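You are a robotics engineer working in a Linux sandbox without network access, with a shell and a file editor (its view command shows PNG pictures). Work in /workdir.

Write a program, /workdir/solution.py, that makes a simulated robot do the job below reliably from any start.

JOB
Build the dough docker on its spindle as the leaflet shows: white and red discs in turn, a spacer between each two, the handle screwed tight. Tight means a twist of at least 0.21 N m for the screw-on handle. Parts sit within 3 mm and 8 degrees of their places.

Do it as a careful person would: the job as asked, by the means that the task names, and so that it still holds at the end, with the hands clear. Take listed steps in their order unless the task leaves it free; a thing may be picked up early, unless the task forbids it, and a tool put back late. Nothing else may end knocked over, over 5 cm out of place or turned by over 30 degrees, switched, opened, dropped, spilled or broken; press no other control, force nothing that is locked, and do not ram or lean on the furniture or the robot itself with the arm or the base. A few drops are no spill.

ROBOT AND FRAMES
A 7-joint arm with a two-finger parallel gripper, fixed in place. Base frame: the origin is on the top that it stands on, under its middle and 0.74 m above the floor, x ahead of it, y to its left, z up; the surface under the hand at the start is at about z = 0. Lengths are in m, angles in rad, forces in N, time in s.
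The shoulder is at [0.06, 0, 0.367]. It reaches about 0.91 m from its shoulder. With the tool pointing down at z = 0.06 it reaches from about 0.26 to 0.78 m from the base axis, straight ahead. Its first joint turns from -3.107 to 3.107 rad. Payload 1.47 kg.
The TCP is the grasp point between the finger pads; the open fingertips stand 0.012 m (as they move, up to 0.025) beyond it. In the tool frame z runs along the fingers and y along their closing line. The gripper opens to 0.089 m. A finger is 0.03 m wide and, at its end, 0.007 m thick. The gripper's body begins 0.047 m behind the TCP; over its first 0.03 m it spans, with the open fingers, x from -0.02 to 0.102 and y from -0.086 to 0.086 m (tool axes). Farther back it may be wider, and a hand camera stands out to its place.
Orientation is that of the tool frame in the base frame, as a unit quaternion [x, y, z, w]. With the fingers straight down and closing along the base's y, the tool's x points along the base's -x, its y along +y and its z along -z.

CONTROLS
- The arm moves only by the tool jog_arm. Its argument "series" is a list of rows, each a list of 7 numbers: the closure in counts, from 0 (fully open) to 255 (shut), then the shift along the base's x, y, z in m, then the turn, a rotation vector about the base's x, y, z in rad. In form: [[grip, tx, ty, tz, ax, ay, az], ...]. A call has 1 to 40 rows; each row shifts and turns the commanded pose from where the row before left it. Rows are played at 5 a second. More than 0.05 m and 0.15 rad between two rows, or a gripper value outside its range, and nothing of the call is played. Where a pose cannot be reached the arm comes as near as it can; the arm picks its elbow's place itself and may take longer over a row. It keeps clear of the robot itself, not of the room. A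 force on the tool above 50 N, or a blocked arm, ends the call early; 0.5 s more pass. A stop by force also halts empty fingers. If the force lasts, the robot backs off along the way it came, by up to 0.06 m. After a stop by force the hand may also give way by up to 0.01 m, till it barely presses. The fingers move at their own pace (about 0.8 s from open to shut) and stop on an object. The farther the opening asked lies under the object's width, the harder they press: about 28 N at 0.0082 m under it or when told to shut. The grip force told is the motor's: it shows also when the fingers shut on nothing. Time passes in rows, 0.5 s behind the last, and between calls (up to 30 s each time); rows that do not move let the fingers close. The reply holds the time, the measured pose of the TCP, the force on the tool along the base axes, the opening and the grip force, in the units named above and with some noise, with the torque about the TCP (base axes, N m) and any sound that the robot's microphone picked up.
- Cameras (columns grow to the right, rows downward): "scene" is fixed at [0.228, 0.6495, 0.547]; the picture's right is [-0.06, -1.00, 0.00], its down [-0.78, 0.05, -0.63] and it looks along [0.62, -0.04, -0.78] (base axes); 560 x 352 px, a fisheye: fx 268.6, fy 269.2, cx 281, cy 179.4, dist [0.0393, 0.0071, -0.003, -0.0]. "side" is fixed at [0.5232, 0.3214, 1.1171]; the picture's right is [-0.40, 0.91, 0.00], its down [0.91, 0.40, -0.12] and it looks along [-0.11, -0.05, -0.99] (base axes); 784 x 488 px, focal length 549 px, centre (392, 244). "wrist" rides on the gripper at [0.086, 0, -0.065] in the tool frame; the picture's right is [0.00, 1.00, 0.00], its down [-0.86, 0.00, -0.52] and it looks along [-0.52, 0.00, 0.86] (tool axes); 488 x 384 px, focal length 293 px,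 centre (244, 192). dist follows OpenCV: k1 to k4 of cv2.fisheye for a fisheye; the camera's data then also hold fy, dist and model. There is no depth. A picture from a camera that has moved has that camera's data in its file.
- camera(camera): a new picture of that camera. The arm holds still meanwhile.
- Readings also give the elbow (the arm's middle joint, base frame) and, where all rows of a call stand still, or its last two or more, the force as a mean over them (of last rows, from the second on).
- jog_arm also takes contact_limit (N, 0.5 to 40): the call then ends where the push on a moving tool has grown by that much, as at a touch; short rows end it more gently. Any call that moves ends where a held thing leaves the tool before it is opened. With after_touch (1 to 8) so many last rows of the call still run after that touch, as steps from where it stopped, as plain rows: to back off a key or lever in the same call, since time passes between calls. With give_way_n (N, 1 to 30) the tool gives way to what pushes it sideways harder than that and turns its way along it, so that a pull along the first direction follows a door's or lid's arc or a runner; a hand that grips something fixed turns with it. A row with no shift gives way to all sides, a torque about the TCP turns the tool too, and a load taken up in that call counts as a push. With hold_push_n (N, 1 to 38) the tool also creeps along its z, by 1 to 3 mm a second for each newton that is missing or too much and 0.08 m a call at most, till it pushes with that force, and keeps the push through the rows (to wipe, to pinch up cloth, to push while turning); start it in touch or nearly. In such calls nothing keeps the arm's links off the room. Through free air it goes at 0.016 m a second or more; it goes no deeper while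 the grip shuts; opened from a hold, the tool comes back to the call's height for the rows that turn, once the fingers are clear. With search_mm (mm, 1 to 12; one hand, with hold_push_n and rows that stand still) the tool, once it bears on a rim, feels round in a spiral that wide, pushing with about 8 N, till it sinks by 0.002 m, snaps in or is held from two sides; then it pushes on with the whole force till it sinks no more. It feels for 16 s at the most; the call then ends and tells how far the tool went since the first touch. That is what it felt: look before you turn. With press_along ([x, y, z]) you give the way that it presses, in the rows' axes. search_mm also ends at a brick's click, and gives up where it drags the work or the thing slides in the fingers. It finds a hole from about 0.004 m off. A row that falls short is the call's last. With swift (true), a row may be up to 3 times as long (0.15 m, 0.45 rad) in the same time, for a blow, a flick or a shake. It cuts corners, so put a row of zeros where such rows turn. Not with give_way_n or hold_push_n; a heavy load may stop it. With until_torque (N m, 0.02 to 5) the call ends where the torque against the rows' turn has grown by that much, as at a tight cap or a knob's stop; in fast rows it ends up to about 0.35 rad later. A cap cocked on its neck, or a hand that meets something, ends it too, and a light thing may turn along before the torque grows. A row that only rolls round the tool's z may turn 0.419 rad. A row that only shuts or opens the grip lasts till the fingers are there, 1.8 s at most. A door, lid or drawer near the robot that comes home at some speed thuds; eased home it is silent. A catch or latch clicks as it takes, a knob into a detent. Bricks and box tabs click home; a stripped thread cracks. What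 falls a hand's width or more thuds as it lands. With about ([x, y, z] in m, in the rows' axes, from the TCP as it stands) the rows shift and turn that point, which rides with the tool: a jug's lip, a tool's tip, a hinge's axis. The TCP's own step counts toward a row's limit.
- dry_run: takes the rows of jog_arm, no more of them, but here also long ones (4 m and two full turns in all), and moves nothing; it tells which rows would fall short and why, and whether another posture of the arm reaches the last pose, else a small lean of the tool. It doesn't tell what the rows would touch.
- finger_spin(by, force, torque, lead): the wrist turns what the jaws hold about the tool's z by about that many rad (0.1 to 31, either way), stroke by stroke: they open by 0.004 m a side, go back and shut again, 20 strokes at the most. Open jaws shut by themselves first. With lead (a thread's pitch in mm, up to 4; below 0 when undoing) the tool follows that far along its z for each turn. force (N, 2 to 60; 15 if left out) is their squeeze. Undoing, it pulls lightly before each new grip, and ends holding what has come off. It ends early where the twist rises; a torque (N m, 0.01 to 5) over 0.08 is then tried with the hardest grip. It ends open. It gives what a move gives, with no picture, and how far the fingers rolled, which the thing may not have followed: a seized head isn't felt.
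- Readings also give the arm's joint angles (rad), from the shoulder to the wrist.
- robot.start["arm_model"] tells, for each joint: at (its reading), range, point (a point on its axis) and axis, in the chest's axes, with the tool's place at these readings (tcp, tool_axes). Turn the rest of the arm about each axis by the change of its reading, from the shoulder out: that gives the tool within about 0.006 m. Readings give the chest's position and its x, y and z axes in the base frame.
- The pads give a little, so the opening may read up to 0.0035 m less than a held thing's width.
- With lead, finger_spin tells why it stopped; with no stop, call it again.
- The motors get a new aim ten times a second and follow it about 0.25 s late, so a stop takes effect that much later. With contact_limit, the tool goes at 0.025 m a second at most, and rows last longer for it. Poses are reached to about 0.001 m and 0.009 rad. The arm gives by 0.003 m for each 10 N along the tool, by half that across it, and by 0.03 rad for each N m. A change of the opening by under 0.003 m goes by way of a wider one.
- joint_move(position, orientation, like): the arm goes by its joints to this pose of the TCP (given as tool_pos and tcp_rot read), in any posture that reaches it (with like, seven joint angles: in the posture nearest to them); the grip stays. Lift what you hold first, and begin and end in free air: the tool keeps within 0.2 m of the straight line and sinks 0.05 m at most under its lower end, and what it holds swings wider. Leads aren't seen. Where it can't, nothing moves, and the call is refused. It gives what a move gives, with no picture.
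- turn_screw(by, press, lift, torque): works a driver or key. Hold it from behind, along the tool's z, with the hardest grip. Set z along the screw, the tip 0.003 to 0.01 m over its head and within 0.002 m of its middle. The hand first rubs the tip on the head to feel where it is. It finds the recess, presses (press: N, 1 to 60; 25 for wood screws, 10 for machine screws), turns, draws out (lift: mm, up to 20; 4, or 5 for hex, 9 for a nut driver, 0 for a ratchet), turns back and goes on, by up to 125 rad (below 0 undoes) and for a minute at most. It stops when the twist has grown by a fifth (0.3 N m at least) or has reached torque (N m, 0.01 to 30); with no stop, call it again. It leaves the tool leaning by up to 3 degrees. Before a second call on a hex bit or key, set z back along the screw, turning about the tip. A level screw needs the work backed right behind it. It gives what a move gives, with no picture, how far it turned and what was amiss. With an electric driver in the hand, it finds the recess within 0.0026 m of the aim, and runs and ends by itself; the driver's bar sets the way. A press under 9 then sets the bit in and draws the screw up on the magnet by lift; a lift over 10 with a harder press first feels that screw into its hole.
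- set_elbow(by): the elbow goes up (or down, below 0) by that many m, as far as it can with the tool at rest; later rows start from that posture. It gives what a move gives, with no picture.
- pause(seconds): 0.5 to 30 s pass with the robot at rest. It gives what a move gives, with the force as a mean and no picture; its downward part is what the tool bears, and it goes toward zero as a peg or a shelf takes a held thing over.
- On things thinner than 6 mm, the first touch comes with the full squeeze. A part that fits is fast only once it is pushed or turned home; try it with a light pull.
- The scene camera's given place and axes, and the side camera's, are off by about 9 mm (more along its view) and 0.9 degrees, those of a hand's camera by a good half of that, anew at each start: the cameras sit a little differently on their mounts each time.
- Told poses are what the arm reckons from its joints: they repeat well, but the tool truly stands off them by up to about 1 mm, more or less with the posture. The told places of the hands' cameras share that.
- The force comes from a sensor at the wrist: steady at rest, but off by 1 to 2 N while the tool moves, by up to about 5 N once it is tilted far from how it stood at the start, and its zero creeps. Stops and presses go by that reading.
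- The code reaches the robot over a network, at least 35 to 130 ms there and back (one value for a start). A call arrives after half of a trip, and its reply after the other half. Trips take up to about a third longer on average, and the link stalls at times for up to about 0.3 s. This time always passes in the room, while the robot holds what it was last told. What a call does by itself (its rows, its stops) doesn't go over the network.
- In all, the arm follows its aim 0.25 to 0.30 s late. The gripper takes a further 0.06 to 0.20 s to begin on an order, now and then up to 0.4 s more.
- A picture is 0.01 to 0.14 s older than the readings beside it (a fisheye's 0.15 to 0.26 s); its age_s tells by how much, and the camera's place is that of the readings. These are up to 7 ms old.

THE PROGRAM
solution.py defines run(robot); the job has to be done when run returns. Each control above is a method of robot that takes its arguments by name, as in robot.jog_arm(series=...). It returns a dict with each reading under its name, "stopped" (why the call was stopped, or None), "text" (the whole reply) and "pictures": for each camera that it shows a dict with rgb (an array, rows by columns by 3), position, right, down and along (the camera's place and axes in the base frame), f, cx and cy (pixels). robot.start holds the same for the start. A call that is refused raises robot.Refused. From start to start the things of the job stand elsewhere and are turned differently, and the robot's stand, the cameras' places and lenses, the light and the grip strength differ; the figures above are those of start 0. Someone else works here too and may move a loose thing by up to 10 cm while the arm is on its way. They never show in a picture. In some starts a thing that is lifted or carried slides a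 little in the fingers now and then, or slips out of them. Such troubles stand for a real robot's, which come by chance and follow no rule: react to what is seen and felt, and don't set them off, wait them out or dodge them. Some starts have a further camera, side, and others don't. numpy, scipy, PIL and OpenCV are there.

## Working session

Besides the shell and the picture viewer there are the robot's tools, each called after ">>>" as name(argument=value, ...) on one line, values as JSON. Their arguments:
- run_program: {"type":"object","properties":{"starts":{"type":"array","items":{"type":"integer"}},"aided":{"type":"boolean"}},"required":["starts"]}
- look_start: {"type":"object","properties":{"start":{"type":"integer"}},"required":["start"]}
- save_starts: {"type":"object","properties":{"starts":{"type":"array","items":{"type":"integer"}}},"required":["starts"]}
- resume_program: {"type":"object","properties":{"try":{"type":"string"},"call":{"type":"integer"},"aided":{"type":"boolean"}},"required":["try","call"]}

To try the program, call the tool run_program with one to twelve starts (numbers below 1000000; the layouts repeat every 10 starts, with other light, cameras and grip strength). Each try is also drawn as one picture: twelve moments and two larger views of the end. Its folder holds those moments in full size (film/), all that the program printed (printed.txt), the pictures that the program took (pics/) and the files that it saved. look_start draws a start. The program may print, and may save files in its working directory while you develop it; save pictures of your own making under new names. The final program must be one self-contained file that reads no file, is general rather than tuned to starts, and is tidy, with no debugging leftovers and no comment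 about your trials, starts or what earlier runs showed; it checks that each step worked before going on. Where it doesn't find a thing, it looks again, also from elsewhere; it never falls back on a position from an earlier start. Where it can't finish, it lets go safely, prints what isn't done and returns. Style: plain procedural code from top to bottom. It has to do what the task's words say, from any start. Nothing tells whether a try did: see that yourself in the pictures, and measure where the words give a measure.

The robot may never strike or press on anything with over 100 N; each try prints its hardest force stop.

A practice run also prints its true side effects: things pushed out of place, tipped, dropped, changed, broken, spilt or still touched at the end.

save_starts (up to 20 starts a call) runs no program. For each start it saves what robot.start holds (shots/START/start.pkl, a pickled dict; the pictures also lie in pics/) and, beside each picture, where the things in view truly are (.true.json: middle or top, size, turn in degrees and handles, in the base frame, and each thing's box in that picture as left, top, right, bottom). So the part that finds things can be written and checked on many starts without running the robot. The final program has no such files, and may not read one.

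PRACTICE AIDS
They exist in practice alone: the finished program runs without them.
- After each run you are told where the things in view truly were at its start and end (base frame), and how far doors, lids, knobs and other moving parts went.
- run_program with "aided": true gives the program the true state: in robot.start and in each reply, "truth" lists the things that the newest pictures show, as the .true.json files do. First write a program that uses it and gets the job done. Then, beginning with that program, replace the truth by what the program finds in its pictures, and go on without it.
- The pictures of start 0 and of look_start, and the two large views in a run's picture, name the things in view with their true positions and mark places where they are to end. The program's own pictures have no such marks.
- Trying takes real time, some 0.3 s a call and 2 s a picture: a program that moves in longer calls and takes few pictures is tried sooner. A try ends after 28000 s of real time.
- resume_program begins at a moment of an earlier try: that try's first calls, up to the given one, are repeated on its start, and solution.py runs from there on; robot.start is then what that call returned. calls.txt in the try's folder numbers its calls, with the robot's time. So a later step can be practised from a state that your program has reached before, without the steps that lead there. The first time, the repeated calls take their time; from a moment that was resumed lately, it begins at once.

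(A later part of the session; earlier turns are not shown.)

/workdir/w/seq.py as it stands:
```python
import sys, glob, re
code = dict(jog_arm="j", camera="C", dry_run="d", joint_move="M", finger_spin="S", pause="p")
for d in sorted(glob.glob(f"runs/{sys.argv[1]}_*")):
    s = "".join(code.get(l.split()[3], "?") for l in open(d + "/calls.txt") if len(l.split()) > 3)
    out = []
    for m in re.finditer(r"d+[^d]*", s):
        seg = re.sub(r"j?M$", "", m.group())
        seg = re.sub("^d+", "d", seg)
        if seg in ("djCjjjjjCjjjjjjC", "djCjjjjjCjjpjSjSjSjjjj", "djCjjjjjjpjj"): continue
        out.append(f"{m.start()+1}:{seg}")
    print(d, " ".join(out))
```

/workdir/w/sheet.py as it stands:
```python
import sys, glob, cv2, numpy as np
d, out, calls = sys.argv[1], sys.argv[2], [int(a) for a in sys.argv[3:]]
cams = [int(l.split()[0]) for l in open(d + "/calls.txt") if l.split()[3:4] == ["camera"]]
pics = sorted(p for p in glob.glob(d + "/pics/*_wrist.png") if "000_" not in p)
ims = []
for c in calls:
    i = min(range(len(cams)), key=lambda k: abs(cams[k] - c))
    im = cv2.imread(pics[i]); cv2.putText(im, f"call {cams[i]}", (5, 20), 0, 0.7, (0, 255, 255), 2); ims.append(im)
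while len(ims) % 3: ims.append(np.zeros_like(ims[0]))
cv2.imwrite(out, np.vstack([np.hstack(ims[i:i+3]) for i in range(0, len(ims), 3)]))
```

View /workdir/w/s977.png

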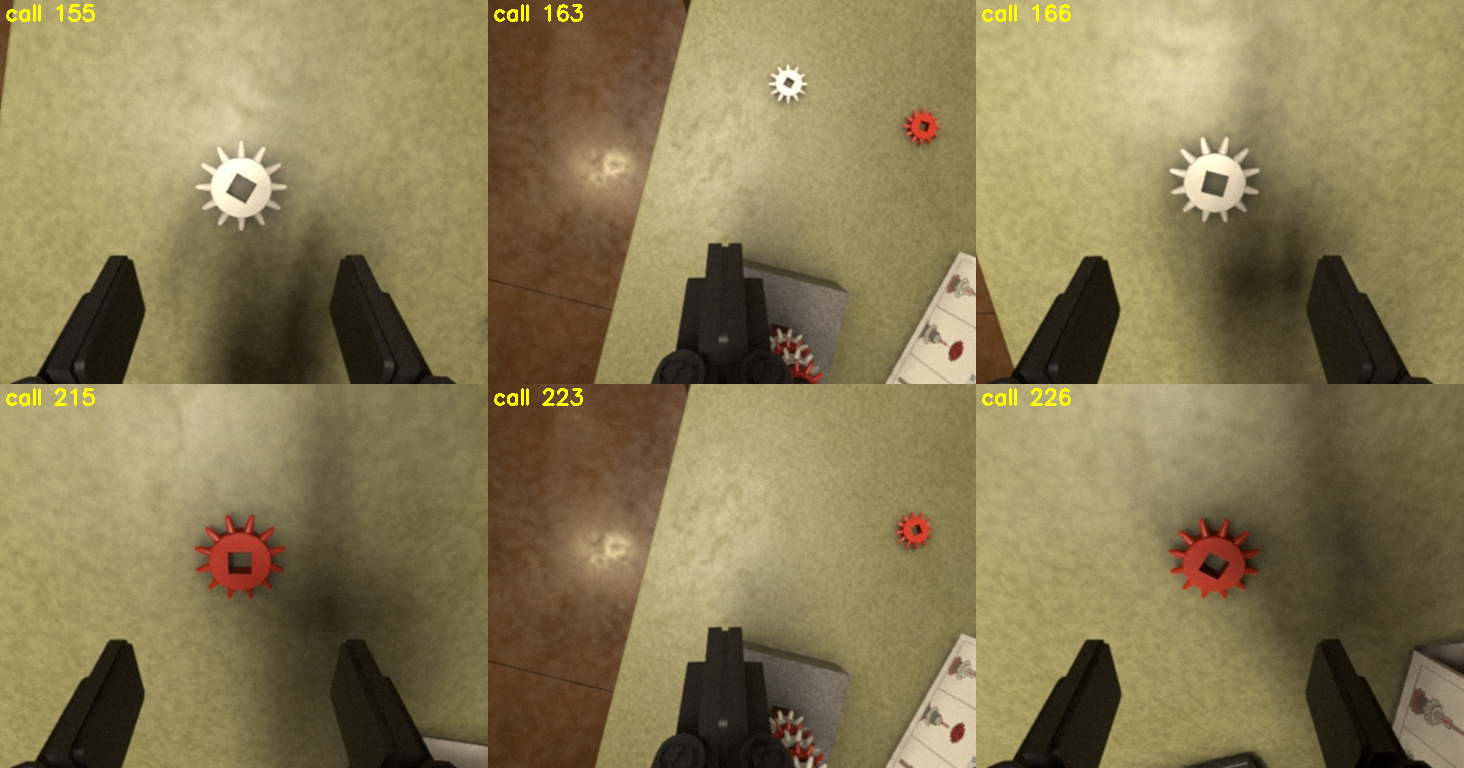

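>>> run_program(starts=[2010,3121,4232,5343,6454,7565,8676,9787,10898,11909,12347,13575])

```text
start 2010: the program ran to its end; ended at 579 s after 249 calls; force stops 0; side effects: none; picture: runs/020_start2010/film.png
truly, at the start (base frame, m): pin disc middle [0.312, 0.36, 0.006], turned -101.0 degrees; spacer ring middle [0.213, 0.181, 0.005], turned -119.0 degrees; pin disc middle [0.506, 0.317, 0.006], turned -117.0 degrees; spacer ring middle [0.165, 0.123, 0.005], turned -118.0 degrees; pin disc middle [0.621, 0.335, 0.006], turned -93.0 degrees; spacer ring middle [0.262, 0.125, 0.005], turned -102.0 degrees; pin disc middle [0.484, 0.432, 0.006], turned -72.0 degrees; spacer ring middle [0.318, 0.09, 0.005], turned -153.0 degrees; pin disc middle [0.567, 0.526, 0.006], turned -49.0 degrees; spacer ring middle [0.37, -0.019, 0.005], turned -158.0 degrees; pin disc middle [0.7, 0.42, 0.006], turned -9.0 degrees; screw-on handle middle [0.274, -0.107, 0.039], turned -102.0 degrees; docker spindle middle [0.396, 0.212, 0.12], turned -135.0 degrees; leaflet middle [0.657, 0.131, 0.133], turned -132.0 degrees; granite holder middle [0.396, 0.212, 0.028], turned -135.0 degrees
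truly, at the end (base frame, m): pin disc middle [0.396, 0.212, 0.139], turned -46.0 degrees; spacer ring middle [0.395, 0.212, 0.15], turned -116.0 degrees; pin disc middle [0.395, 0.212, 0.161], turned -46.0 degrees; spacer ring middle [0.395, 0.213, 0.194], turned -29.0 degrees; pin disc middle [0.396, 0.212, 0.095], turned -136.0 degrees; spacer ring middle [0.396, 0.212, 0.172], turned -81.0 degrees; pin disc middle [0.395, 0.212, 0.117], turned 134.0 degrees; spacer ring middle [0.396, 0.212, 0.106], turned -126.0 degrees; pin disc middle [0.395, 0.212, 0.183], turned 44.0 degrees; spacer ring middle [0.396, 0.212, 0.128], turned -86.0 degrees; pin disc middle [0.396, 0.212, 0.205], turned 44.0 degrees; screw-on handle middle [0.396, 0.212, 0.249], turned -85.0 degrees; docker spindle middle [0.396, 0.212, 0.12], turned -136.0 degrees; granite holder middle [0.396, 0.212, 0.028], turned -135.0 degrees; leaflet middle [0.657, 0.131, 0.133], turned -132.0 degrees
Done: all discs and spacers are on the spindle and the handle is tight.

start 3121: the program ran to its end; ended at 622 s after 262 calls; force stops 0; side effects: none; picture: runs/020_start3121/film.png
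truly, at the start (base frame, m): pin disc middle [0.36, -0.349, 0.006], turned 155.0 degrees; spacer ring middle [0.186, -0.24, 0.005], turned 168.0 degrees; pin disc middle [0.331, -0.494, 0.006], turned 137.0 degrees; spacer ring middle [0.159, -0.149, 0.005], turned 114.0 degrees; pin disc middle [0.281, -0.604, 0.006], turned 152.0 degrees; spacer ring middle [0.245, -0.159, 0.005], turned 106.0 degrees; pin disc middle [0.484, -0.479, 0.006], turned -148.0 degrees; spacer ring middle [0.085, -0.335, 0.005], turned 153.0 degrees; pin disc middle [0.374, -0.575, 0.006], turned -120.0 degrees; spacer ring middle [0.0, -0.267, 0.005], turned 160.0 degrees; pin disc middle [0.389, -0.733, 0.006], turned -81.0 degrees; screw-on handle middle [-0.002, -0.363, 0.039], turned 168.0 degrees; docker spindle middle [0.212, -0.396, 0.12], turned 135.0 degrees; granite holder middle [0.212, -0.396, 0.028], turned 135.0 degrees; leaflet middle [-0.067, -0.54, 0.133], turned 137.0 degrees
truly, at the end (base frame, m): pin disc middle [0.211, -0.396, 0.183], turned -136.0 degrees; spacer ring middle [0.212, -0.396, 0.106], turned 163.0 degrees; pin disc middle [0.212, -0.396, 0.117], turned 135.0 degrees; spacer ring middle [0.212, -0.396, 0.194], turned -48.0 degrees; pin disc middle [0.211, -0.396, 0.095], turned 135.0 degrees; spacer ring middle [0.212, -0.396, 0.172], turned 150.0 degrees; pin disc middle [0.211, -0.396, 0.161], turned -135.0 degrees; spacer ring middle [0.211, -0.396, 0.15], turned -70.0 degrees; pin disc middle [0.212, -0.396, 0.139], turned -136.0 degrees; spacer ring middle [0.212, -0.396, 0.128], turned -129.0 degrees; pin disc middle [0.212, -0.396, 0.205], turned -46.0 degrees; screw-on handle middle [0.212, -0.396, 0.249], turned 143.0 degrees;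 docker spindle middle [0.212, -0.396, 0.12], turned 135.0 degrees; granite holder middle [0.212, -0.396, 0.028], turned 135.0 degrees; leaflet middle [-0.067, -0.54, 0.133], turned 137.0 degrees
Done: all discs and spacers are on the spindle and the handle is tight.

start 4232: the program ran to its end; ended at 587 s after 257 calls; force stops 0; side effects: none; picture: runs/020_start4232/film.png
truly, at the start (base frame, m): pin disc middle [0.4, -0.381, 0.006], turned 150.0 degrees; spacer ring middle [0.286, -0.304, 0.005], turned 148.0 degrees; pin disc middle [0.281, -0.544, 0.006], turned 153.0 degrees; spacer ring middle [0.175, -0.179, 0.005], turned 113.0 degrees; pin disc middle [0.326, -0.627, 0.006], turned 161.0 degrees; spacer ring middle [-0.028, -0.238, 0.005], turned 140.0 degrees; pin disc middle [0.353, -0.479, 0.006], turned 171.0 degrees; spacer ring middle [0.164, -0.257, 0.005], turned 112.0 degrees; pin disc middle [0.521, -0.514, 0.006], turned -172.0 degrees; spacer ring middle [0.011, -0.322, 0.005], turned 167.0 degrees; pin disc middle [0.338, -0.757, 0.006], turned -98.0 degrees; screw-on handle middle [-0.085, -0.31, 0.039], turned 103.0 degrees; leaflet middle [-0.02, -0.606, 0.133], turned 126.0 degrees; docker spindle middle [0.212, -0.396, 0.12], turned 135.0 degrees; corn starch tin middle [-0.311, -0.353, 0.064], turned 125.0 degrees; granite holder middle [0.212, -0.396, 0.028], turned 135.0 degrees
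truly, at the end (base frame, m): pin disc middle [0.212, -0.396, 0.095], turned 133.0 degrees; spacer ring middle [0.212, -0.396, 0.172], turned 34.0 degrees; pin disc middle [0.212, -0.396, 0.161], turned 133.0 degrees; spacer ring middle [0.212, -0.396, 0.194], turned 127.0 degrees; pin disc middle [0.212, -0.396, 0.139], turned 133.0 degrees; spacer ring middle [0.212, -0.396, 0.15], turned 172.0 degrees; pin disc middle [0.212, -0.396, 0.117], turned 43.0 degrees; spacer ring middle [0.212, -0.396, 0.128], turned 70.0 degrees; pin disc middle [0.212, -0.396, 0.183], turned 133.0 degrees; spacer ring middle [0.212, -0.396, 0.106], turned -168.0 degrees; pin disc middle [0.212, -0.396, 0.205], turned -138.0 degrees; screw-on handle middle [0.212, -0.396, 0.249], turned 66.0 degrees; docker spindle middle [0.212, -0.396, 0.12], turned 133.0 degrees; granite holder middle [0.212, -0.396, 0.028], turned 135.0 degrees; leaflet middle [-0.02, -0.606, 0.133], turned 126.0 degrees
Done: all discs and spacers are on the spindle and the handle is tight.

start 5343: the program ran to its end; ended at 572 s after 244 calls; force stops 0; side effects: none; picture: runs/020_start5343/film.png
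truly, at the start (base frame, m): pin disc middle [0.407, -0.392, 0.006], turned 145.0 degrees; spacer ring middle [0.283, -0.246, 0.005], turned 159.0 degrees; pin disc middle [0.331, -0.5, 0.006], turned 135.0 degrees; spacer ring middle [0.211, -0.148, 0.005], turned 108.0 degrees; pin disc middle [0.353, -0.601, 0.006], turned -179.0 degrees; spacer ring middle [0.138, -0.199, 0.005], turned 153.0 degrees; pin disc middle [0.491, -0.441, 0.006], turned -155.0 degrees; spacer ring middle [0.133, -0.295, 0.005], turned 133.0 degrees; pin disc middle [0.535, -0.562, 0.006], turned -101.0 degrees; spacer ring middle [0.032, -0.313, 0.005], turned 171.0 degrees; pin disc middle [0.446, -0.654, 0.006], turned -90.0 degrees; screw-on handle middle [-0.064, -0.295, 0.039], turned 103.0 degrees
truly, at the end (base frame, m): pin disc middle [0.212, -0.395, 0.095], turned 134.0 degrees; spacer ring middle [0.212, -0.396, 0.128], turned 157.0 degrees; pin disc middle [0.212, -0.396, 0.117], turned 136.0 degrees; spacer ring middle [0.212, -0.395, 0.194], turned 151.0 degrees; pin disc middle [0.212, -0.395, 0.139], turned -136.0 degrees; spacer ring middle [0.212, -0.395, 0.172], turned -164.0 degrees; pin disc middle [0.212, -0.396, 0.161], turned -136.0 degrees; spacer ring middle [0.213, -0.396, 0.15], turned 109.0 degrees; pin disc middle [0.212, -0.395, 0.183], turned -136.0 degrees; spacer ring middle [0.212, -0.396, 0.106], turned -148.0 degrees; pin disc middle [0.213, -0.396, 0.205], turned -137.0 degrees; screw-on handle middle [0.212, -0.396, 0.249], turned 82.0 degrees; docker spindle middle [0.212, -0.396, 0.12], turned 134.0 degrees; granite holder middle [0.212, -0.396, 0.028], turned 135.0 degrees; leaflet middle [0.119, -0.624, 0.133], turned 143.0 degrees
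Done: all discs and spacers are on the spindle and the handle is tight.

start 6454: the program ran to its end; ended at 566 s after 237 calls; force stops 0; side effects: none; picture: runs/020_start6454/film.png
truly, at the start (base frame, m): pin disc middle [0.377, 0.367, 0.006], turned 128.0 degrees; spacer ring middle [0.37, 0.479, 0.005], turned 94.0 degrees; pin disc middle [0.24, 0.283, 0.006], turned 128.0 degrees; spacer ring middle [0.265, 0.585, 0.005], turned 102.0 degrees; pin disc middle [0.185, 0.179, 0.006], turned 124.0 degrees; spacer ring middle [0.253, 0.671, 0.005], turned 73.0 degrees; pin disc middle [0.372, 0.178, 0.006], turned -175.0 degrees; spacer ring middle [0.161, 0.554, 0.005], turned 130.0 degrees; pin disc middle [0.287, 0.087, 0.006], turned -163.0 degrees; spacer ring middle [0.182, 0.645, 0.005], turned 114.0 degrees; pin disc middle [0.178, 0.053, 0.006], turned -146.0 degrees; screw-on handle middle [0.07, 0.689, 0.039], turned 80.0 degrees; leaflet middle [-0.051, 0.443, 0.133], turned 81.0 degrees; docker spindle middle [0.22, 0.42, 0.12], turned 90.0 degrees
truly, at the end (base frame, m): pin disc middle [0.22, 0.42, 0.095], turned 180.0 degrees; spacer ring middle [0.22, 0.42, 0.172], turned 139.0 degrees; pin disc middle [0.22, 0.42, 0.117], turned 0.0 degrees; spacer ring middle [0.219, 0.42, 0.15], turned 169.0 degrees; pin disc middle [0.22, 0.42, 0.183], turned 179.0 degrees; spacer ring middle [0.22, 0.42, 0.194], turned 72.0 degrees; pin disc middle [0.22, 0.42, 0.161], turned 180.0 degrees; spacer ring middle [0.22, 0.42, 0.106], turned 104.0 degrees; pin disc middle [0.22, 0.42, 0.139], turned -91.0 degrees; spacer ring middle [0.22, 0.42, 0.128], turned 93.0 degrees; pin disc middle [0.22, 0.42, 0.205], turned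 -91.0 degrees; screw-on handle middle [0.22, 0.42, 0.249], turned 25.0 degrees; docker spindle middle [0.22, 0.42, 0.12], turned 90.0 degrees; granite holder middle [0.22, 0.42, 0.028], turned 90.0 degrees; leaflet middle [-0.051, 0.443, 0.133], turned 81.0 degrees
Done: all discs and spacers are on the spindle and the handle is tight.

start 7565: the program ran to its end; ended at 663 s after 289 calls; force stops 0; side effects: none; picture: runs/020_start7565/film.png
truly, at the start (base frame, m): pin disc middle [0.346, 0.296, 0.006], turned 83.0 degrees; spacer ring middle [0.279, 0.561, 0.005], turned 72.0 degrees; pin disc middle [0.215, 0.277, 0.006], turned 80.0 degrees; spacer ring middle [0.385, 0.595, 0.005], turned 105.0 degrees; pin disc middle [0.163, 0.176, 0.006], turned 130.0 degrees; spacer ring middle [0.316, 0.642, 0.005], turned 112.0 degrees; pin disc middle [0.321, 0.171, 0.006], turned 137.0 degrees; spacer ring middle [0.192, 0.577, 0.005], turned 85.0 degrees; pin disc middle [0.285, 0.043, 0.006], turned 169.0 degrees; spacer ring middle [0.231, 0.665, 0.005], turned 107.0 degrees; pin disc middle [0.164, 0.083, 0.006], turned -180.0 degrees; screw-on handle middle [0.285, 0.757, 0.039], turned 90.0 degrees; leaflet middle [-0.053, 0.429, 0.133], turned 104.0 degrees; docker spindle middle [0.22, 0.42, 0.12], turned 90.0 degrees; granite holder middle [0.22, 0.42, 0.028], turned 90.0 degrees
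truly, at the end (base frame, m): pin disc middle [0.22, 0.42, 0.095], turned -92.0 degrees; spacer ring middle [0.22, 0.42, 0.15], turned 140.0 degrees; pin disc middle [0.219, 0.421, 0.117], turned 89.0 degrees; spacer ring middle [0.22, 0.421, 0.194], turned 113.0 degrees; pin disc middle [0.22, 0.421, 0.183], turned 89.0 degrees; spacer ring middle [0.22, 0.421, 0.128], turned -177.0 degrees; pin disc middle [0.22, 0.421, 0.161], turned 179.0 degrees; spacer ring middle [0.22, 0.42, 0.106], turned -47.0 degrees; pin disc middle [0.22, 0.421, 0.139], turned -91.0 degrees; spacer ring middle [0.22, 0.42, 0.172], turned 129.0 degrees; pin disc middle [0.22, 0.42, 0.205], turned -91.0 degrees; screw-on handle middle [0.22, 0.42, 0.249], turned 22.0 degrees; docker spindle middle [0.22, 0.42, 0.12], turned 89.0 degrees; granite holder middle [0.22, 0.42, 0.028], turned 90.0 degrees; leaflet middle [-0.053, 0.429, 0.133], turned 104.0 degrees
Done: all discs and spacers are on the spindle and the handle is tight.

start 8676: the program ran to its end; ended at 555 s after 241 calls; force stops 0; side effects: none; picture: runs/020_start8676/film.png
truly, at the start (base frame, m): pin disc middle [0.531, 0.01, 0.006], turned -154.0 degrees; spacer ring middle [0.415, 0.021, 0.005], turned 156.0 degrees; pin disc middle [0.586, -0.099, 0.006], turned 173.0 degrees; spacer ring middle [0.291, -0.101, 0.005], turned -180.0 degrees; pin disc middle [0.639, -0.195, 0.006], turned -116.0 degrees; spacer ring middle [0.194, 0.05, 0.005], turned -155.0 degrees; pin disc middle [0.636, 0.016, 0.006], turned -117.0 degrees; spacer ring middle [0.299, -0.188, 0.005], turned -169.0 degrees; pin disc middle [0.736, -0.018, 0.006], turned -81.0 degrees; spacer ring middle [0.218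, -0.141, 0.005], turned -173.0 degrees; pin disc middle [0.778, -0.27, 0.006], turned -45.0 degrees; screw-on handle middle [0.127, -0.273, 0.039], turned 179.0 degrees
truly, at the end (base frame, m): pin disc middle [0.43, -0.13, 0.183], turned 178.0 degrees; spacer ring middle [0.43, -0.13, 0.106], turned 134.0 degrees; pin disc middle [0.43, -0.13, 0.161], turned 178.0 degrees; spacer ring middle [0.43, -0.13, 0.15], turned -157.0 degrees; pin disc middle [0.43, -0.13, 0.139], turned -92.0 degrees; spacer ring middle [0.43, -0.13, 0.194], turned 22.0 degrees; pin disc middle [0.43, -0.13, 0.117], turned -91.0 degrees; spacer ring middle [0.429, -0.13, 0.128], turned -170.0 degrees; pin disc middle [0.43, -0.13, 0.095], turned -92.0 degrees; spacer ring middle [0.429, -0.13, 0.172], turned -133.0 degrees; pin disc middle [0.43, -0.13, 0.205], turned -2.0 degrees; screw-on handle middle [0.43, -0.13, 0.249], turned -170.0 degrees; docker spindle middle [0.43, -0.13, 0.12], turned 179.0 degrees; granite holder middle [0.43, -0.13, 0.028], turned -180.0 degrees; leaflet middle [0.5, -0.376, 0.133], turned 178.0 degrees
Done: all discs and spacers are on the spindle and the handle is tight.

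start 9787: the program ran to its end; ended at 627 s after 280 calls; force stops 0; side effects: none; picture: runs/020_start9787/film.png
truly, at the start (base frame, m): pin disc middle [0.551, -0.265, 0.006], turned 150.0 degrees; spacer ring middle [0.478, -0.114, 0.005], turned 139.0 degrees; pin disc middle [0.411, -0.383, 0.006], turned 159.0 degrees; spacer ring middle [0.361, -0.069, 0.005], turned 100.0 degrees; pin disc middle [0.46, -0.493, 0.006], turned 169.0 degrees; spacer ring middle [0.244, 0.017, 0.005], turned 118.0 degrees; pin disc middle [0.583, -0.373, 0.006], turned 175.0 degrees; spacer ring middle [0.301, -0.134, 0.005], turned 102.0 degrees; pin disc middle [0.675, -0.466, 0.006], turned -150.0 degrees; spacer ring middle [0.262, -0.06, 0.005], turned 151.0 degrees; pin disc middle [0.488, -0.594, 0.006], turned -139.0 degrees; screw-on handle middle [0.162, -0.193, 0.039], turned 140.0 degrees; docker spindle middle [0.353, -0.255, 0.12], turned 135.0 degrees; granite holder middle [0.353, -0.255, 0.028], turned 135.0 degrees
truly, at the end (base frame, m): pin disc middle [0.353, -0.255, 0.139], turned 134.0 degrees; spacer ring middle [0.353, -0.255, 0.15], turned -179.0 degrees; pin disc middle [0.353, -0.255, 0.205], turned 134.0 degrees; spacer ring middle [0.353, -0.254, 0.106], turned 76.0 degrees; pin disc middle [0.353, -0.255, 0.095], turned 136.0 degrees; pin disc middle [0.353, -0.254, 0.117], turned -45.0 degrees; spacer ring middle [0.353, -0.254, 0.128], turned 101.0 degrees; pin disc middle [0.353, -0.254, 0.183], turned -136.0 degrees; spacer ring middle [0.353, -0.254, 0.172], turned 166.0 degrees; pin disc middle [0.353, -0.255, 0.161], turned -135.0 degrees; screw-on handle middle [0.353, -0.255, 0.249], turned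 41.0 degrees; docker spindle middle [0.353, -0.255, 0.12], turned 135.0 degrees; granite holder middle [0.353, -0.255, 0.028], turned 135.0 degrees; leaflet middle [0.108, -0.414, 0.133], turned 120.0 degrees
Done: all discs and spacers are on the spindle and the handle is tight.

start 10898: the program ran to its end; ended at 542 s after 232 calls; force stops 0; side effects: none; picture: runs/020_start10898/film.png
truly, at the start (base frame, m): pin disc middle [0.583, -0.002, 0.006], turned 152.0 degrees; spacer ring middle [0.308, -0.027, 0.005], turned 170.0 degrees; pin disc middle [0.57, -0.109, 0.006], turned -168.0 degrees; spacer ring middle [0.251, -0.007, 0.005], turned 149.0 degrees; pin disc middle [0.667, -0.211, 0.006], turned -133.0 degrees; spacer ring middle [0.227, -0.072, 0.005], turned -141.0 degrees; pin disc middle [0.687, 0.02, 0.006], turned -98.0 degrees; spacer ring middle [0.309, -0.211, 0.005], turned -180.0 degrees; pin disc middle [0.78, 0.023, 0.006], turned -109.0 degrees; spacer ring middle [0.24, -0.135, 0.005], turned 178.0 degrees; pin disc middle [0.768, -0.109, 0.006], turned -65.0 degrees; screw-on handle middle [0.112, -0.268, 0.039], turned 169.0 degrees; docker spindle middle [0.43, -0.13, 0.12], turned -180.0 degrees; leaflet middle [0.512, -0.41, 0.133], turned -172.0 degrees; granite holder middle [0.43, -0.13, 0.028], turned -180.0 degrees
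truly, at the end (base frame, m): pin disc middle [0.429, -0.13, 0.139], turned 180.0 degrees; spacer ring middle [0.429, -0.129, 0.128], turned 147.0 degrees; pin disc middle [0.43, -0.13, 0.117], turned 178.0 degrees; spacer ring middle [0.429, -0.129, 0.172], turned -166.0 degrees; pin disc middle [0.43, -0.13, 0.095], turned -91.0 degrees; spacer ring middle [0.429, -0.129, 0.194], turned -99.0 degrees; pin disc middle [0.43, -0.13, 0.161], turned -91.0 degrees; spacer ring middle [0.43, -0.13, 0.106], turned -153.0 degrees; pin disc middle [0.43, -0.129, 0.183], turned 179.0 degrees; spacer ring middle [0.429, -0.129, 0.15], turned -136.0 degrees; pin disc middle [0.43, -0.129, 0.205], turned -90.0 degrees; screw-on handle middle [0.43, -0.13, 0.249], turned -131.0 degrees; docker spindle middle [0.43, -0.13, 0.12], turned 179.0 degrees; granite holder middle [0.43, -0.13, 0.028], turned -180.0 degrees; leaflet middle [0.512, -0.41, 0.133], turned -172.0 degrees
Done: all discs and spacers are on the spindle and the handle is tight.

start 11909: the program ran to its end; ended at 654 s after 390 calls; force stops 1, the hardest at 50 N; side effects: none; picture: runs/020_start11909/film.png
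truly, at the start (base frame, m): pin disc middle [0.288, 0.27, 0.006], turned 97.0 degrees; spacer ring middle [0.4, 0.495, 0.005], turned 56.0 degrees; pin disc middle [0.123, 0.27, 0.006], turned 114.0 degrees; spacer ring middle [0.348, 0.625, 0.005], turned 94.0 degrees; pin disc middle [0.175, 0.175, 0.006], turned 136.0 degrees; spacer ring middle [0.345, 0.723, 0.005], turned 101.0 degrees; pin disc middle [0.387, 0.188, 0.006], turned -168.0 degrees; spacer ring middle [0.098, 0.436, 0.005], turned 87.0 degrees; pin disc middle [0.271, 0.113, 0.006], turned 153.0 degrees; spacer ring middle [0.219, 0.586, 0.005], turned 96.0 degrees; pin disc middle [0.155, 0.084, 0.006], turned -177.0 degrees; screw-on handle middle [0.18, 0.709, 0.039], turned 117.0 degrees; leaflet middle [-0.052, 0.471, 0.133], turned 89.0 degrees; docker spindle middle [0.22, 0.42, 0.12], turned 90.0 degrees; granite holder middle [0.22, 0.42, 0.028], turned 90.0 degrees
truly, at the end (base frame, m): pin disc middle [0.22, 0.42, 0.095], turned 90.0 degrees; spacer ring middle [0.22, 0.42, 0.149], turned 100.0 degrees; pin disc middle [0.22, 0.42, 0.16], turned -180.0 degrees; spacer ring middle [0.219, 0.42, 0.106], turned 139.0 degrees; pin disc middle [0.22, 0.42, 0.182], turned 180.0 degrees; spacer ring middle [0.219, 0.419, 0.193], turned 134.0 degrees; pin disc middle [0.22, 0.42, 0.117], turned 179.0 degrees; spacer ring middle [0.22, 0.42, 0.171], turned 177.0 degrees; pin disc middle [0.22, 0.42, 0.139], turned -180.0 degrees; spacer ring middle [0.22, 0.421, 0.128], turned 138.0 degrees; pin disc middle [0.22, 0.42, 0.204], turned -90.0 degrees; screw-on handle middle [0.19, 0.626, 0.014], turned -12.0 degrees; docker spindle middle [0.22, 0.42, 0.12], turned 90.0 degrees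; granite holder middle [0.22, 0.42, 0.028], turned 90.0 degrees; leaflet middle [-0.052, 0.471, 0.133], turned 89.0 degrees
Not done: a handle couldn't be put on the spindle. Still to go on: handle.

start 12347: the program ran to its end; ended at 586 s after 251 calls; force stops 0; side effects: none; picture: runs/020_start12347/film.png
truly, at the start (base frame, m): pin disc middle [0.551, -0.265, 0.006], turned 150.0 degrees; spacer ring middle [0.478, -0.114, 0.005], turned 139.0 degrees; pin disc middle [0.411, -0.383, 0.006], turned 159.0 degrees; spacer ring middle [0.361, -0.069, 0.005], turned 100.0 degrees; pin disc middle [0.46, -0.493, 0.006], turned 169.0 degrees; spacer ring middle [0.244, 0.017, 0.005], turned 118.0 degrees; pin disc middle [0.583, -0.373, 0.006], turned 175.0 degrees; spacer ring middle [0.301, -0.134, 0.005], turned 102.0 degrees; pin disc middle [0.675, -0.466, 0.006], turned -150.0 degrees; spacer ring middle [0.262, -0.06, 0.005], turned 151.0 degrees; pin disc middle [0.488, -0.594, 0.006], turned -139.0 degrees; screw-on handle middle [0.162, -0.193, 0.039], turned 140.0 degrees; docker spindle middle [0.353, -0.255, 0.12], turned 135.0 degrees; granite holder middle [0.353, -0.255, 0.028], turned 135.0 degrees
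truly, at the end (base frame, m): pin disc middle [0.353, -0.254, 0.139], turned 133.0 degrees; spacer ring middle [0.353, -0.254, 0.15], turned 132.0 degrees; pin disc middle [0.354, -0.254, 0.161], turned -47.0 degrees; spacer ring middle [0.354, -0.254, 0.106], turned 60.0 degrees; pin disc middle [0.354, -0.255, 0.095], turned 134.0 degrees; pin disc middle [0.354, -0.254, 0.117], turned -48.0 degrees; spacer ring middle [0.354, -0.255, 0.128], turned 79.0 degrees; pin disc middle [0.354, -0.255, 0.183], turned -137.0 degrees; spacer ring middle [0.353, -0.254, 0.172], turned 103.0 degrees; pin disc middle [0.354, -0.254, 0.205], turned -137.0 degrees; screw-on handle middle [0.354, -0.255, 0.249], turned 161.0 degrees; docker spindle middle [0.354, -0.255, 0.12], turned 133.0 degrees; granite holder middle [0.353, -0.255, 0.028], turned 135.0 degrees; leaflet middle [0.108, -0.414, 0.133], turned 120.0 degrees
Done: all discs and spacers are on the spindle and the handle is tight.

start 13575: the program ran to its end; ended at 606 s after 261 calls; force stops 0; side effects: none; picture: runs/020_start13575/film.png
truly, at the start (base frame, m): pin disc middle [0.346, 0.296, 0.006], turned 83.0 degrees; spacer ring middle [0.279, 0.561, 0.005], turned 72.0 degrees; pin disc middle [0.215, 0.277, 0.006], turned 80.0 degrees; spacer ring middle [0.385, 0.595, 0.005], turned 105.0 degrees; pin disc middle [0.163, 0.176, 0.006], turned 130.0 degrees; spacer ring middle [0.316, 0.642, 0.005], turned 112.0 degrees; pin disc middle [0.321, 0.171, 0.006], turned 137.0 degrees; spacer ring middle [0.192, 0.577, 0.005], turned 85.0 degrees; pin disc middle [0.285, 0.043, 0.006], turned 169.0 degrees; spacer ring middle [0.231, 0.665, 0.005], turned 107.0 degrees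; pin disc middle [0.164, 0.083, 0.006], turned -180.0 degrees; screw-on handle middle [0.285, 0.757, 0.039], turned 90.0 degrees; docker spindle middle [0.22, 0.42, 0.12], turned 90.0 degrees; leaflet middle [-0.053, 0.429, 0.133], turned 104.0 degrees; granite holder middle [0.22, 0.42, 0.028], turned 90.0 degrees
truly, at the end (base frame, m): pin disc middle [0.22, 0.42, 0.095], turned -91.0 degrees; spacer ring middle [0.22, 0.42, 0.15], turned 151.0 degrees; pin disc middle [0.22, 0.419, 0.117], turned 89.0 degrees; spacer ring middle [0.221, 0.419, 0.172], turned 126.0 degrees; pin disc middle [0.22, 0.42, 0.183], turned 89.0 degrees; spacer ring middle [0.22, 0.419, 0.128], turned -178.0 degrees; pin disc middle [0.22, 0.42, 0.161], turned 179.0 degrees; spacer ring middle [0.22, 0.419, 0.106], turned -47.0 degrees; pin disc middle [0.22, 0.42, 0.139], turned 90.0 degrees; spacer ring middle [0.22, 0.42, 0.194], turned 82.0 degrees; pin disc middle [0.22, 0.419, 0.205], turned -91.0 degrees; screw-on handle middle [0.22, 0.42, 0.249], turned 122.0 degrees; docker spindle middle [0.22, 0.42, 0.12], turned 90.0 degrees; granite holder middle [0.22, 0.42, 0.028], turned 90.0 degrees; leaflet middle [-0.053, 0.429, 0.133], turned 104.0 degrees
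Done: all discs and spacers are on the spindle and the handle is tight.
```

```bash
cd /workdir; python w/seq.py 020; cat runs/020_start11909/printed.txt | tail -5; sed -n 195,390p runs/020_start11909/calls.txt | awk '{printf "%s:%s:%s ", $1,$2,substr($4,1,3)} END{print ""}'
```

```text
runs/020_start10898 68:djCjjjjj 78:djC
runs/020_start11909 158:djCjjjjj 166:djCjC 187:djCjjjjjpjC 228:djCjjjjjpjMjCjC 273:djCjjjjjCjCjCjCjCjC 378:djCjjjjjjpjjj
runs/020_start12347 135:djCjjjjjCjjjpjjjjjC
runs/020_start13575 52:djCjjjjj 62:djC 165:djCjjjjjCjjjjpjjC
runs/020_start2010 152:djCjjjjj 160:djCjC 213:djC
runs/020_start3121 52:djCjjjjj 62:djC 165:djCjjjjjCjjpjj
runs/020_start4232 20:djCjjjjjCjjpjj 150:djCjjjjjCjjjpjjjjjC 187:djC
runs/020_start5343 88:djCjjjjj 96:djC 115:djCjjjjjCjjjpjjpjjjjjC
runs/020_start6454 
runs/020_start7565 120:djCjjjjj 128:djC 211:djCjjjjpjCjCjC 243:djCjjjjjpjMjC
runs/020_start8676 193:djCjjjjjjjj
runs/020_start9787 119:djCjjjjjp 128:djCjjj 150:djCjjjjj 160:djC 209:djCjjjjjCjjjjjjCjCjC
Not done: a handle couldn't be put on the spindle. Still to go on: handle.
195:330.2:pau 196:332.2:jog 197:332.3:cam 198:333.1:dry 199:335.7:jog 200:335.8:cam 201:336.9:jog 202:340.7:jog 203:342.3:jog 204:344.3:jog 205:347.3:jog 206:347.4:cam 207:348.5:jog 208:350.3:jog 209:353.3:jog 210:354.5:jog 211:355.9:jog 212:357.1:jog 213:357.2:cam 214:357.4:dry 215:361.8:jog 216:361.9:cam 217:363.0:jog 218:366.8:jog 219:368.4:jog 220:370.4:jog 221:372.0:jog 222:375.4:jog 223:376.7:pau 224:378.5:jog 225:379.9:jog 226:381.9:jog 227:383.5:joi 228:383.6:dry 229:386.2:jog 230:386.3:cam 231:387.4:jog 232:391.2:jog 233:392.8:jog 234:394.8:jog 235:397.0:jog 236:398.3:pau 237:400.1:jog 238:401.5:joi 239:404.2:jog 240:404.2:cam 241:406.8:jog 242:406.9:cam 243:407.7:dry 244:411.6:jog 245:411.6:cam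 246:412.9:jog 247:416.7:jog 248:418.2:jog 249:420.2:jog 250:423.6:jog 251:423.8:cam 252:425.0:jog 253:426.9:jog 254:430.0:jog 255:431.0:jog 256:432.6:jog 257:433.8:jog 258:433.9:cam 259:435.1:jog 260:436.3:joi 261:436.4:dry 262:439.6:jog 263:439.7:cam 264:440.9:jog 265:444.7:jog 266:446.3:jog 267:448.3:jog 268:449.6:jog 269:453.0:jog 270:454.3:pau 271:455.9:jog 272:457.3:jog 273:457.4:dry 274:458.9:jog 275:459.0:cam 276:460.4:jog 277:464.2:jog 278:465.8:jog 279:467.8:jog 280:468.6:jog 281:468.7:cam 282:471.9:jog 283:472.0:cam 284:474.5:jog 285:474.6:cam 286:477.5:jog 287:477.6:cam 288:480.2:jog 289:480.3:cam 290:483.6:jog 291:483.7:cam 292:485.1:dry 293:487.7:jog 294:487.8:cam 295:489.1:jog 296:492.9:jog 297:494.5:jog 298:496.5:jog 299:500.7:jog 300:504.0:jog 301:505.3:pau 302:506.9:jog 303:508.3:jog 304:510.4:jog 305:513.5:joi 306:513.6:dry 307:516.6:jog 308:516.7:cam 309:518.3:jog 310:522.1:jog 311:523.7:jog 312:525.7:jog 313:528.1:jog 314:531.5:jog 315:532.8:pau 316:534.2:jog 317:535.6:jog 318:535.7:dry 319:537.2:jog 320:537.3:cam 321:538.7:jog 322:542.5:jog 323:544.1:jog 324:546.1:jog 325:547.1:jog 326:550.6:jog 327:552.1:pau 328:553.7:jog 329:555.1:jog 330:555.2:dry 331:556.7:jog 332:556.8:cam 333:558.1:jog 334:562.0:jog 335:563.5:jog 336:565.5:jog 337:566.7:jog 338:570.2:jog 339:571.5:pau 340:573.0:jog 341:574.4:jog 342:574.6:dry 343:576.1:jog 344:576.2:cam 345:577.6:jog 346:581.4:jog 347:583.0:jog 348:585.0:jog 349:586.0:jog 350:589.5:jog 351:590.7:pau 352:592.3:jog 353:593.7:jog 354:593.9:dry 355:595.4:jog 356:595.5:cam 357:596.8:jog 358:600.6:jog 359:602.2:jog 360:604.2:jog 361:605.2:jog 362:608.6:jog 363:609.9:pau 364:611.3:jog 365:612.7:jog 366:612.8:dry 367:614.3:jog 368:614.4:cam 369:615.7:jog 370:619.5:jog 371:621.1:jog 372:623.1:jog 373:624.3:jog 374:627.7:jog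 375:629.0:pau 376:630.6:jog 377:632.0:jog 378:632.1:dry 379:633.6:jog 380:633.7:cam 381:635.0:jog 382:638.8:jog 383:640.4:jog 384:642.4:jog 385:643.4:jog 386:646.9:jog 387:648.1:pau 388:649.7:jog 389:651.1:jog 390:653.5:jog 
```

View /workdir/runs/020_start11909/film.png

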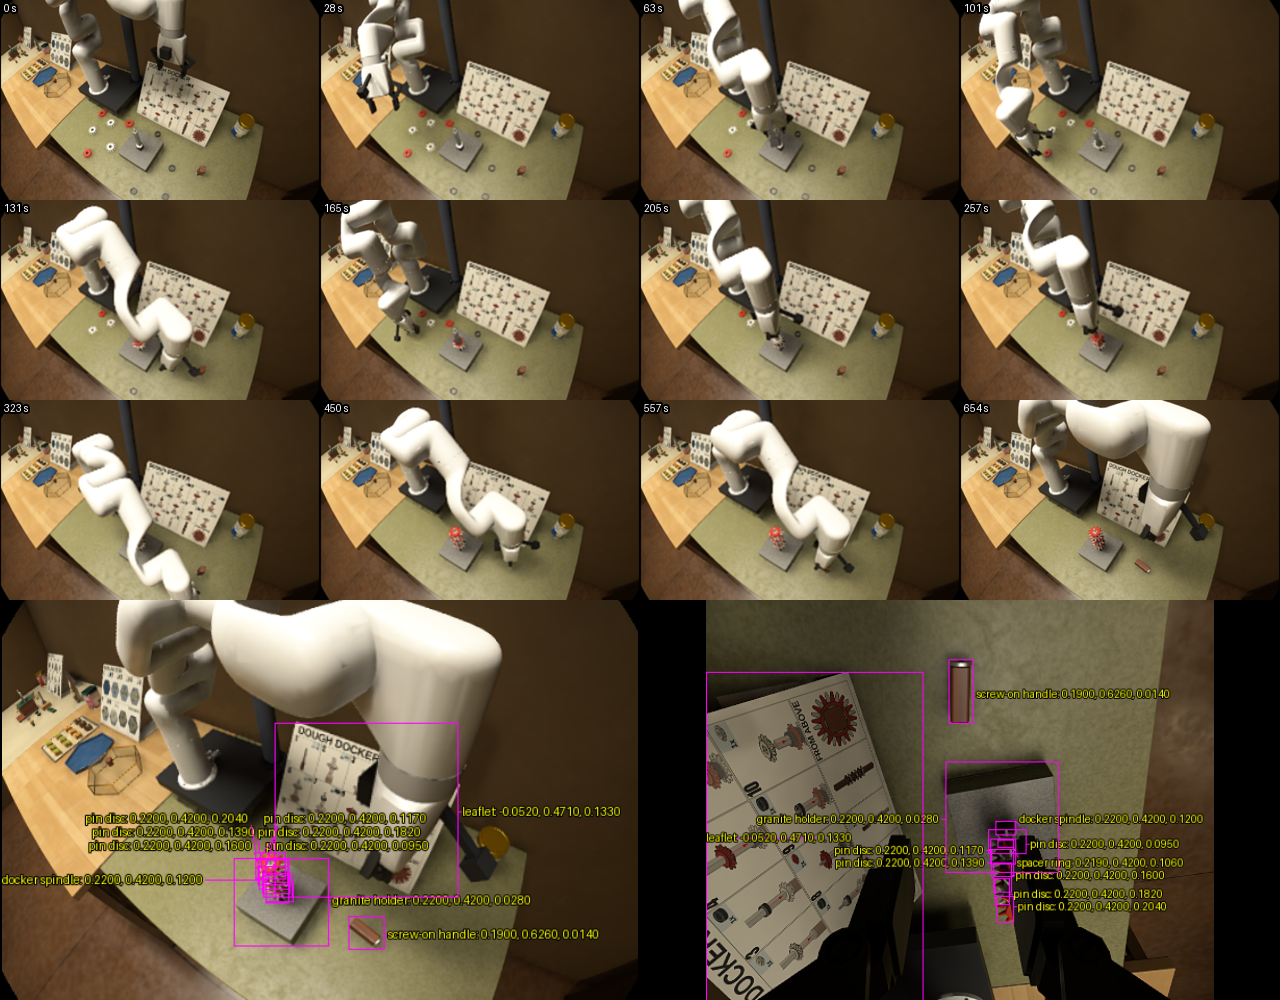

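```bash
cd /workdir && python w/sheet.py runs/020_start11909 w/s11909.png 263 275 281 283 291 294 308 320 332 && cat src/e_plan.py
```

```text
# ---------------------------------------------------------------- keeping clear

def hand_balls(opening):
    """Balls (x, y, z, radius) in the tool frame that cover the fingers, the gripper's body and the camera."""
    tip, half = fingertip(opening), opening / 2
    side = [[x, half + 0.004 + 0.1 * back, tip - back, 0.005 + 0.1 * back]
            for x in (-0.011, 0, 0.011) for back in (0.005, 0.018, 0.032)]
    side += [[0, half + 0.014, tip - 0.05, 0.017], [0, half + 0.026, -0.055, 0.018], [0, 0.045, -0.085, 0.022],
             [0.004, 0.022, -0.077, 0.028], [0.004, 0.022, -0.115, 0.032]]
    middle = [[-0.042, 0, -0.11, 0.024], [0.094, 0, -0.078, 0.024], [0.066, 0, -0.103, 0.018],
              [0.038, 0, -0.128, 0.018], [0, 0, -0.15, 0.046], [0, 0, -0.2, 0.048], [0, 0, -0.247, 0.055]]
    return np.vstack([side, np.array(side) * [1, -1, 1, 1], middle])


def robot_balls(poses, opening, held=None):
    """The centres and radii of balls that cover the hand, what it holds and the forearm at each of the poses."""
    balls = hand_balls(opening)
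    if held:
        ends = (-0.024, 0, 0.024) if held.kind == "handle" else (0,)
        rim = [held.pose[0] + held.pose[1] @ (point + z * UP)
               for point in circle(RADIUS[held.kind] - 0.006, 0, 8)[0] for z in ends]
        balls = np.vstack([balls, np.c_[rim, np.full(len(rim), 0.014 if held.kind == "handle" else 0.006)]])
    centres = []
    for p, axes in poses:
        wrist = wrist_point((p, axes))
        span = np.clip(np.linalg.norm(wrist - SHOULDER), 0.06, UPPER_ARM + FOREARM)
        way, along = unit(wrist - SHOULDER), (span ** 2 + UPPER_ARM ** 2 - FOREARM ** 2) / (2 * span)
        above = np.cross(way, np.cross(UP, heading(azimuth(p))))
        elbow = SHOULDER + along * way + np.sqrt(max(UPPER_ARM ** 2 - along ** 2, 0)) * above
        centres.append(np.vstack([p + balls[:, :3] @ axes.T, np.linspace(wrist, elbow, 6)]))
    return np.array(centres), np.r_[balls[:, 3], np.full(6, 0.05)]


def beyond(*overshoots):
    """The distance from a solid, given how far a point lies outside each of its faces."""
    overshoots = np.array(overshoots)
    return np.linalg.norm(np.maximum(overshoots, 0), axis=0) + np.minimum(overshoots.max(0), 0)


def room_at(w, points, ignore=None):
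    """The distance from each point to the nearest known thing on the table, the robot's own plate included."""
    x, y, z = np.moveaxis(points, -1, 0)
    distances = [beyond(abs(x) - 0.14, abs(y - 0.042) - 0.177, abs(z - 0.08) - 0.02),
                 beyond(np.hypot(x, y) - 0.112, z - 0.1)]
    if w.spindle:
        u, v, _ = np.moveaxis((points - w.spindle.pose[0]) @ w.spindle.pose[1], -1, 0)
        distances += [beyond(abs(u) - HOLDER_HALF, abs(v) - HOLDER_HALF, z - HOLDER_TOP),
                      beyond(np.hypot(u, v) - 0.03, z - w.spindle.stack_top),
                      beyond(np.hypot(u, v) - 0.01, z - STUD_TOP)]
    if w.leaflet is not None:
        u, v, _ = np.moveaxis((points - w.leaflet * [1, 1, 0]) @ about_z(w.leaflet[2]), -1, 0)
        distances.append(beyond(z * np.cos(LEAFLET_SLOPE) - u * np.sin(LEAFLET_SLOPE), abs(v) - LEAFLET_WIDTH / 2,
                                z - LEAFLET_LENGTH * np.sin(LEAFLET_SLOPE), u - 0.2) - 0.005)
    for part in w.parts:
        if part is not ignore:
            p = part.pose[0]
            distances.append(beyond(np.hypot(x - p[0], y - p[1]) - RADIUS[part.kind], z - p[2] - HEIGHT[part.kind] / 2))
    return np.min(distances, 0)


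def table_margin(w, points):
    """How far inside the part of the table that was seen bare the points lie, looked at from above."""
    cells = (points[..., :2] - w.map_corner) / MAP_CELL
    return sample(w.table_map, cells)


def clearance(w, poses, opening, held=None, ignore=None):
    """The least room that the robot has at the poses, and how deeply it dips low over ground that wasn't seen bare."""
    centres, radii = robot_balls(poses, opening, held)
    room = room_at(w, centres, ignore) - radii
    room = np.where(radii > 0.015, np.minimum(room, centres[..., 2] - radii), room)
    doubt = np.minimum(radii + 0.01 - table_margin(w, centres), 0.14 + radii - centres[..., 2])
    return room.min(), max(doubt.max(), 0)


def in_reach(pose, margin=0.0):
    return WRIST_NEAREST + margin <= stretch(pose) <= WRIST_FARTHEST - margin and abs(to_polar(pose)[3]) < 2.6


def playable(w, poses):
    """Whether the arm says that it can follow the poses."""
    poses = poses[::-1][::len(poses) // 40 + 1][::-1]
    rows = [[w.grip, *(b[0] - a[0]).tolist(), *turn_vector(b[1] @ a[1].T).tolist()]
            for a, b in zip([w.aim] + poses, poses)]
    try:
        return "would fall short" not in w.robot.dry_run(series=rows)
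    except w.robot.Refused:
        return False


# ---------------------------------------------------------------- travelling

def ways_to(w, goal):
    """The corners of ways to the goal, the lowest first. A part is carried low where it can be."""
    start, end = to_polar(w.aim), to_polar(goal)
    if w.held and start[2] < 0.16 and end[2] > 0.2:
        for share in (0.65, 0.5, 0.35, 0.2):
            corner = raised(from_polar(start + share * (end - start) * [1, 1, 0, 1, 1, 1]), 0.1)
            yield [corner, raised(corner, end[2])]
    if max(start[2], end[2]) < 0.2:
        yield []
    for z in (0.14, 0.2, 0.26, 0.3, 0.34, SAFE_HEIGHT):
        yield [raised(pose, z) for pose in (w.aim, goal) if pose[0][2] < z - 0.005]


def route(w, goal):
    """The lowest way to the goal that keeps clear of everything."""
    opening = w.held.width if w.held else FULL_OPENING * (1 - w.grip / 255)
    room_at_ends, doubt_at_ends = clearance(w, [w.aim, goal], opening, w.held)
    for corners in ways_to(w, goal):
        path = sweep([w.aim] + corners + [goal])
        room, doubt = clearance(w, path, opening, w.held)
        if room >= min(0.025, room_at_ends - 0.003) and doubt <= doubt_at_ends + 0.01:
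            break
    dbg("  route", [c[0].round(2).tolist() for c in corners], "room %.3f" % room) if w.held else 0  #D
    return path


def travel(w, goal):
    """Goes to the goal. If the arm gets stuck on the way, it unfolds and tries once more from above."""
    if not move(w, route(w, goal)) and "left the tool" not in (w.reading["stopped"] or ""):
        take_plain_posture(w)
        move(w, route(w, goal))


# ---------------------------------------------------------------- choosing a grip

def grip_pose(part, yaw, tilt):
    """Where the hand grips the part: the handle near its top, a flat part with the fingertips just off the ground."""
    p, axes = part.pose[0], hand_axes(yaw, tilt)
    if part.kind == "handle":
        return p + HANDLE_GRIP * UP, axes
    tip, sine, cosine = fingertip(GRIP_WIDTH[part.kind]), abs(np.sin(tilt)), np.cos(tilt)
    skim = 0.0018 - 0.0004 * min(sine / 0.3, 1)
    level = {"spacer": 0.004, "toppled": 0.016}.get(part.kind, 0.006) - skim
    covered = min(level * cosine / max(sine, 1e-6), (0.03 - level * sine) / cosine)
    ahead = tip * sine - 0.015 * cosine + (covered - level * sine / cosine) / 2
    height = tip * cosine + 0.015 * sine + skim - HEIGHT[part.kind] / 2
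    return p - np.sign(tilt) * ahead * heading(yaw) + height * UP, axes


def backed_off(pose, distance):
    return pose[0] - distance * pose[1][:, 2], pose[1]


def grip_yaws(part, tilt):
    """The hand's yaws at which the pads lie flat on the part. On a disc each spans two pins, or one if it leans far."""
    if part.kind == "spacer":
        return azimuth(part.pose[0]) + np.arange(24) * np.pi / 12
    if part.kind == "handle":
        return yaw_of(part.pose[1]) + np.arange(4) * np.pi / 2
    if part.kind == "toppled":
        return yaw_of(part.pose[1]) + np.arange(2) * np.pi
    between = np.pi / 12 * (abs(tilt) <= FIRM_TILT[part.kind])
    return yaw_of(part.pose[1]) + PIN_PHASE[part.kind] + between + np.arange(12) * np.pi / 6


def opening_for(kind):
    return GRIP_WIDTH[kind] + 0.016


def uprights(part, yaw, tilt):
    """Whether the part is a toppled handle that this grip can stand up again."""
    return part.kind == "toppled" and tilt > 0.8 and abs(wrap(yaw - yaw_of(part.pose[1]))) < 1


def rate_grip(w, part, yaw, tilt):
    """The grip with its cost, or None if it can't be made. Cheap grips are upright, roomy and well within reach."""
    pose = grip_pose(part, yaw, tilt)
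    way_in = [backed_off(pose, distance) for distance in (0, 0.02, 0.05, STANDOFF)]
    if not all(in_reach(step) for step in way_in):
        return None
    way_on = [raised(way_in[-1], z) for z in (0.15, 0.2, 0.25)]
    room, doubt = clearance(w, way_in + way_on, opening_for(part.kind), ignore=part)
    cost = abs(tilt) + 0.02 * abs(to_polar(pose)[3]) + 30 * max(0.014 - room, 0) + 2 * doubt
    cost += 0.3 * (abs(tilt) > FIRM_TILT[part.kind]) + 1.5 * (part.kind == "toppled" and not uprights(part, yaw, tilt))
    cost += 2 * (room < 0.003) + (not all(in_reach(step, 0.004) for step in way_in))
    cost += 15 * max(WRIST_NEAREST + 0.02 - min(map(stretch, way_in)), 0)
    if room < -0.003:
        return None
    return Record(part=part, yaw=yaw, tilt=tilt, pose=pose, standoff=way_in[-1], room=room, cost=cost)


def grip_options(w, part):
    options = []
    for tilt in (0, 0.1, -0.1, 0.2, -0.2, 0.28, -0.28, 0.36, -0.36, 0.45, -0.45, 0.55, -0.55, 0.7, -0.7, 0.9, -0.9):
        if sum(option.cost < abs(tilt) for option in options) >= 6:
            break
        options += filter(None, [rate_grip(w, part, yaw, tilt) for yaw in grip_yaws(part, tilt)])
    return options


def plan_grip(w, parts):
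    """The best grip on any of the parts that the arm can follow, or None."""
    options = sorted((option for part in parts for option in grip_options(w, part)), key=lambda option: option.cost)
    return next((option for option in options[:30] if playable(w, route(w, option.standoff) + [option.pose])), None)
```

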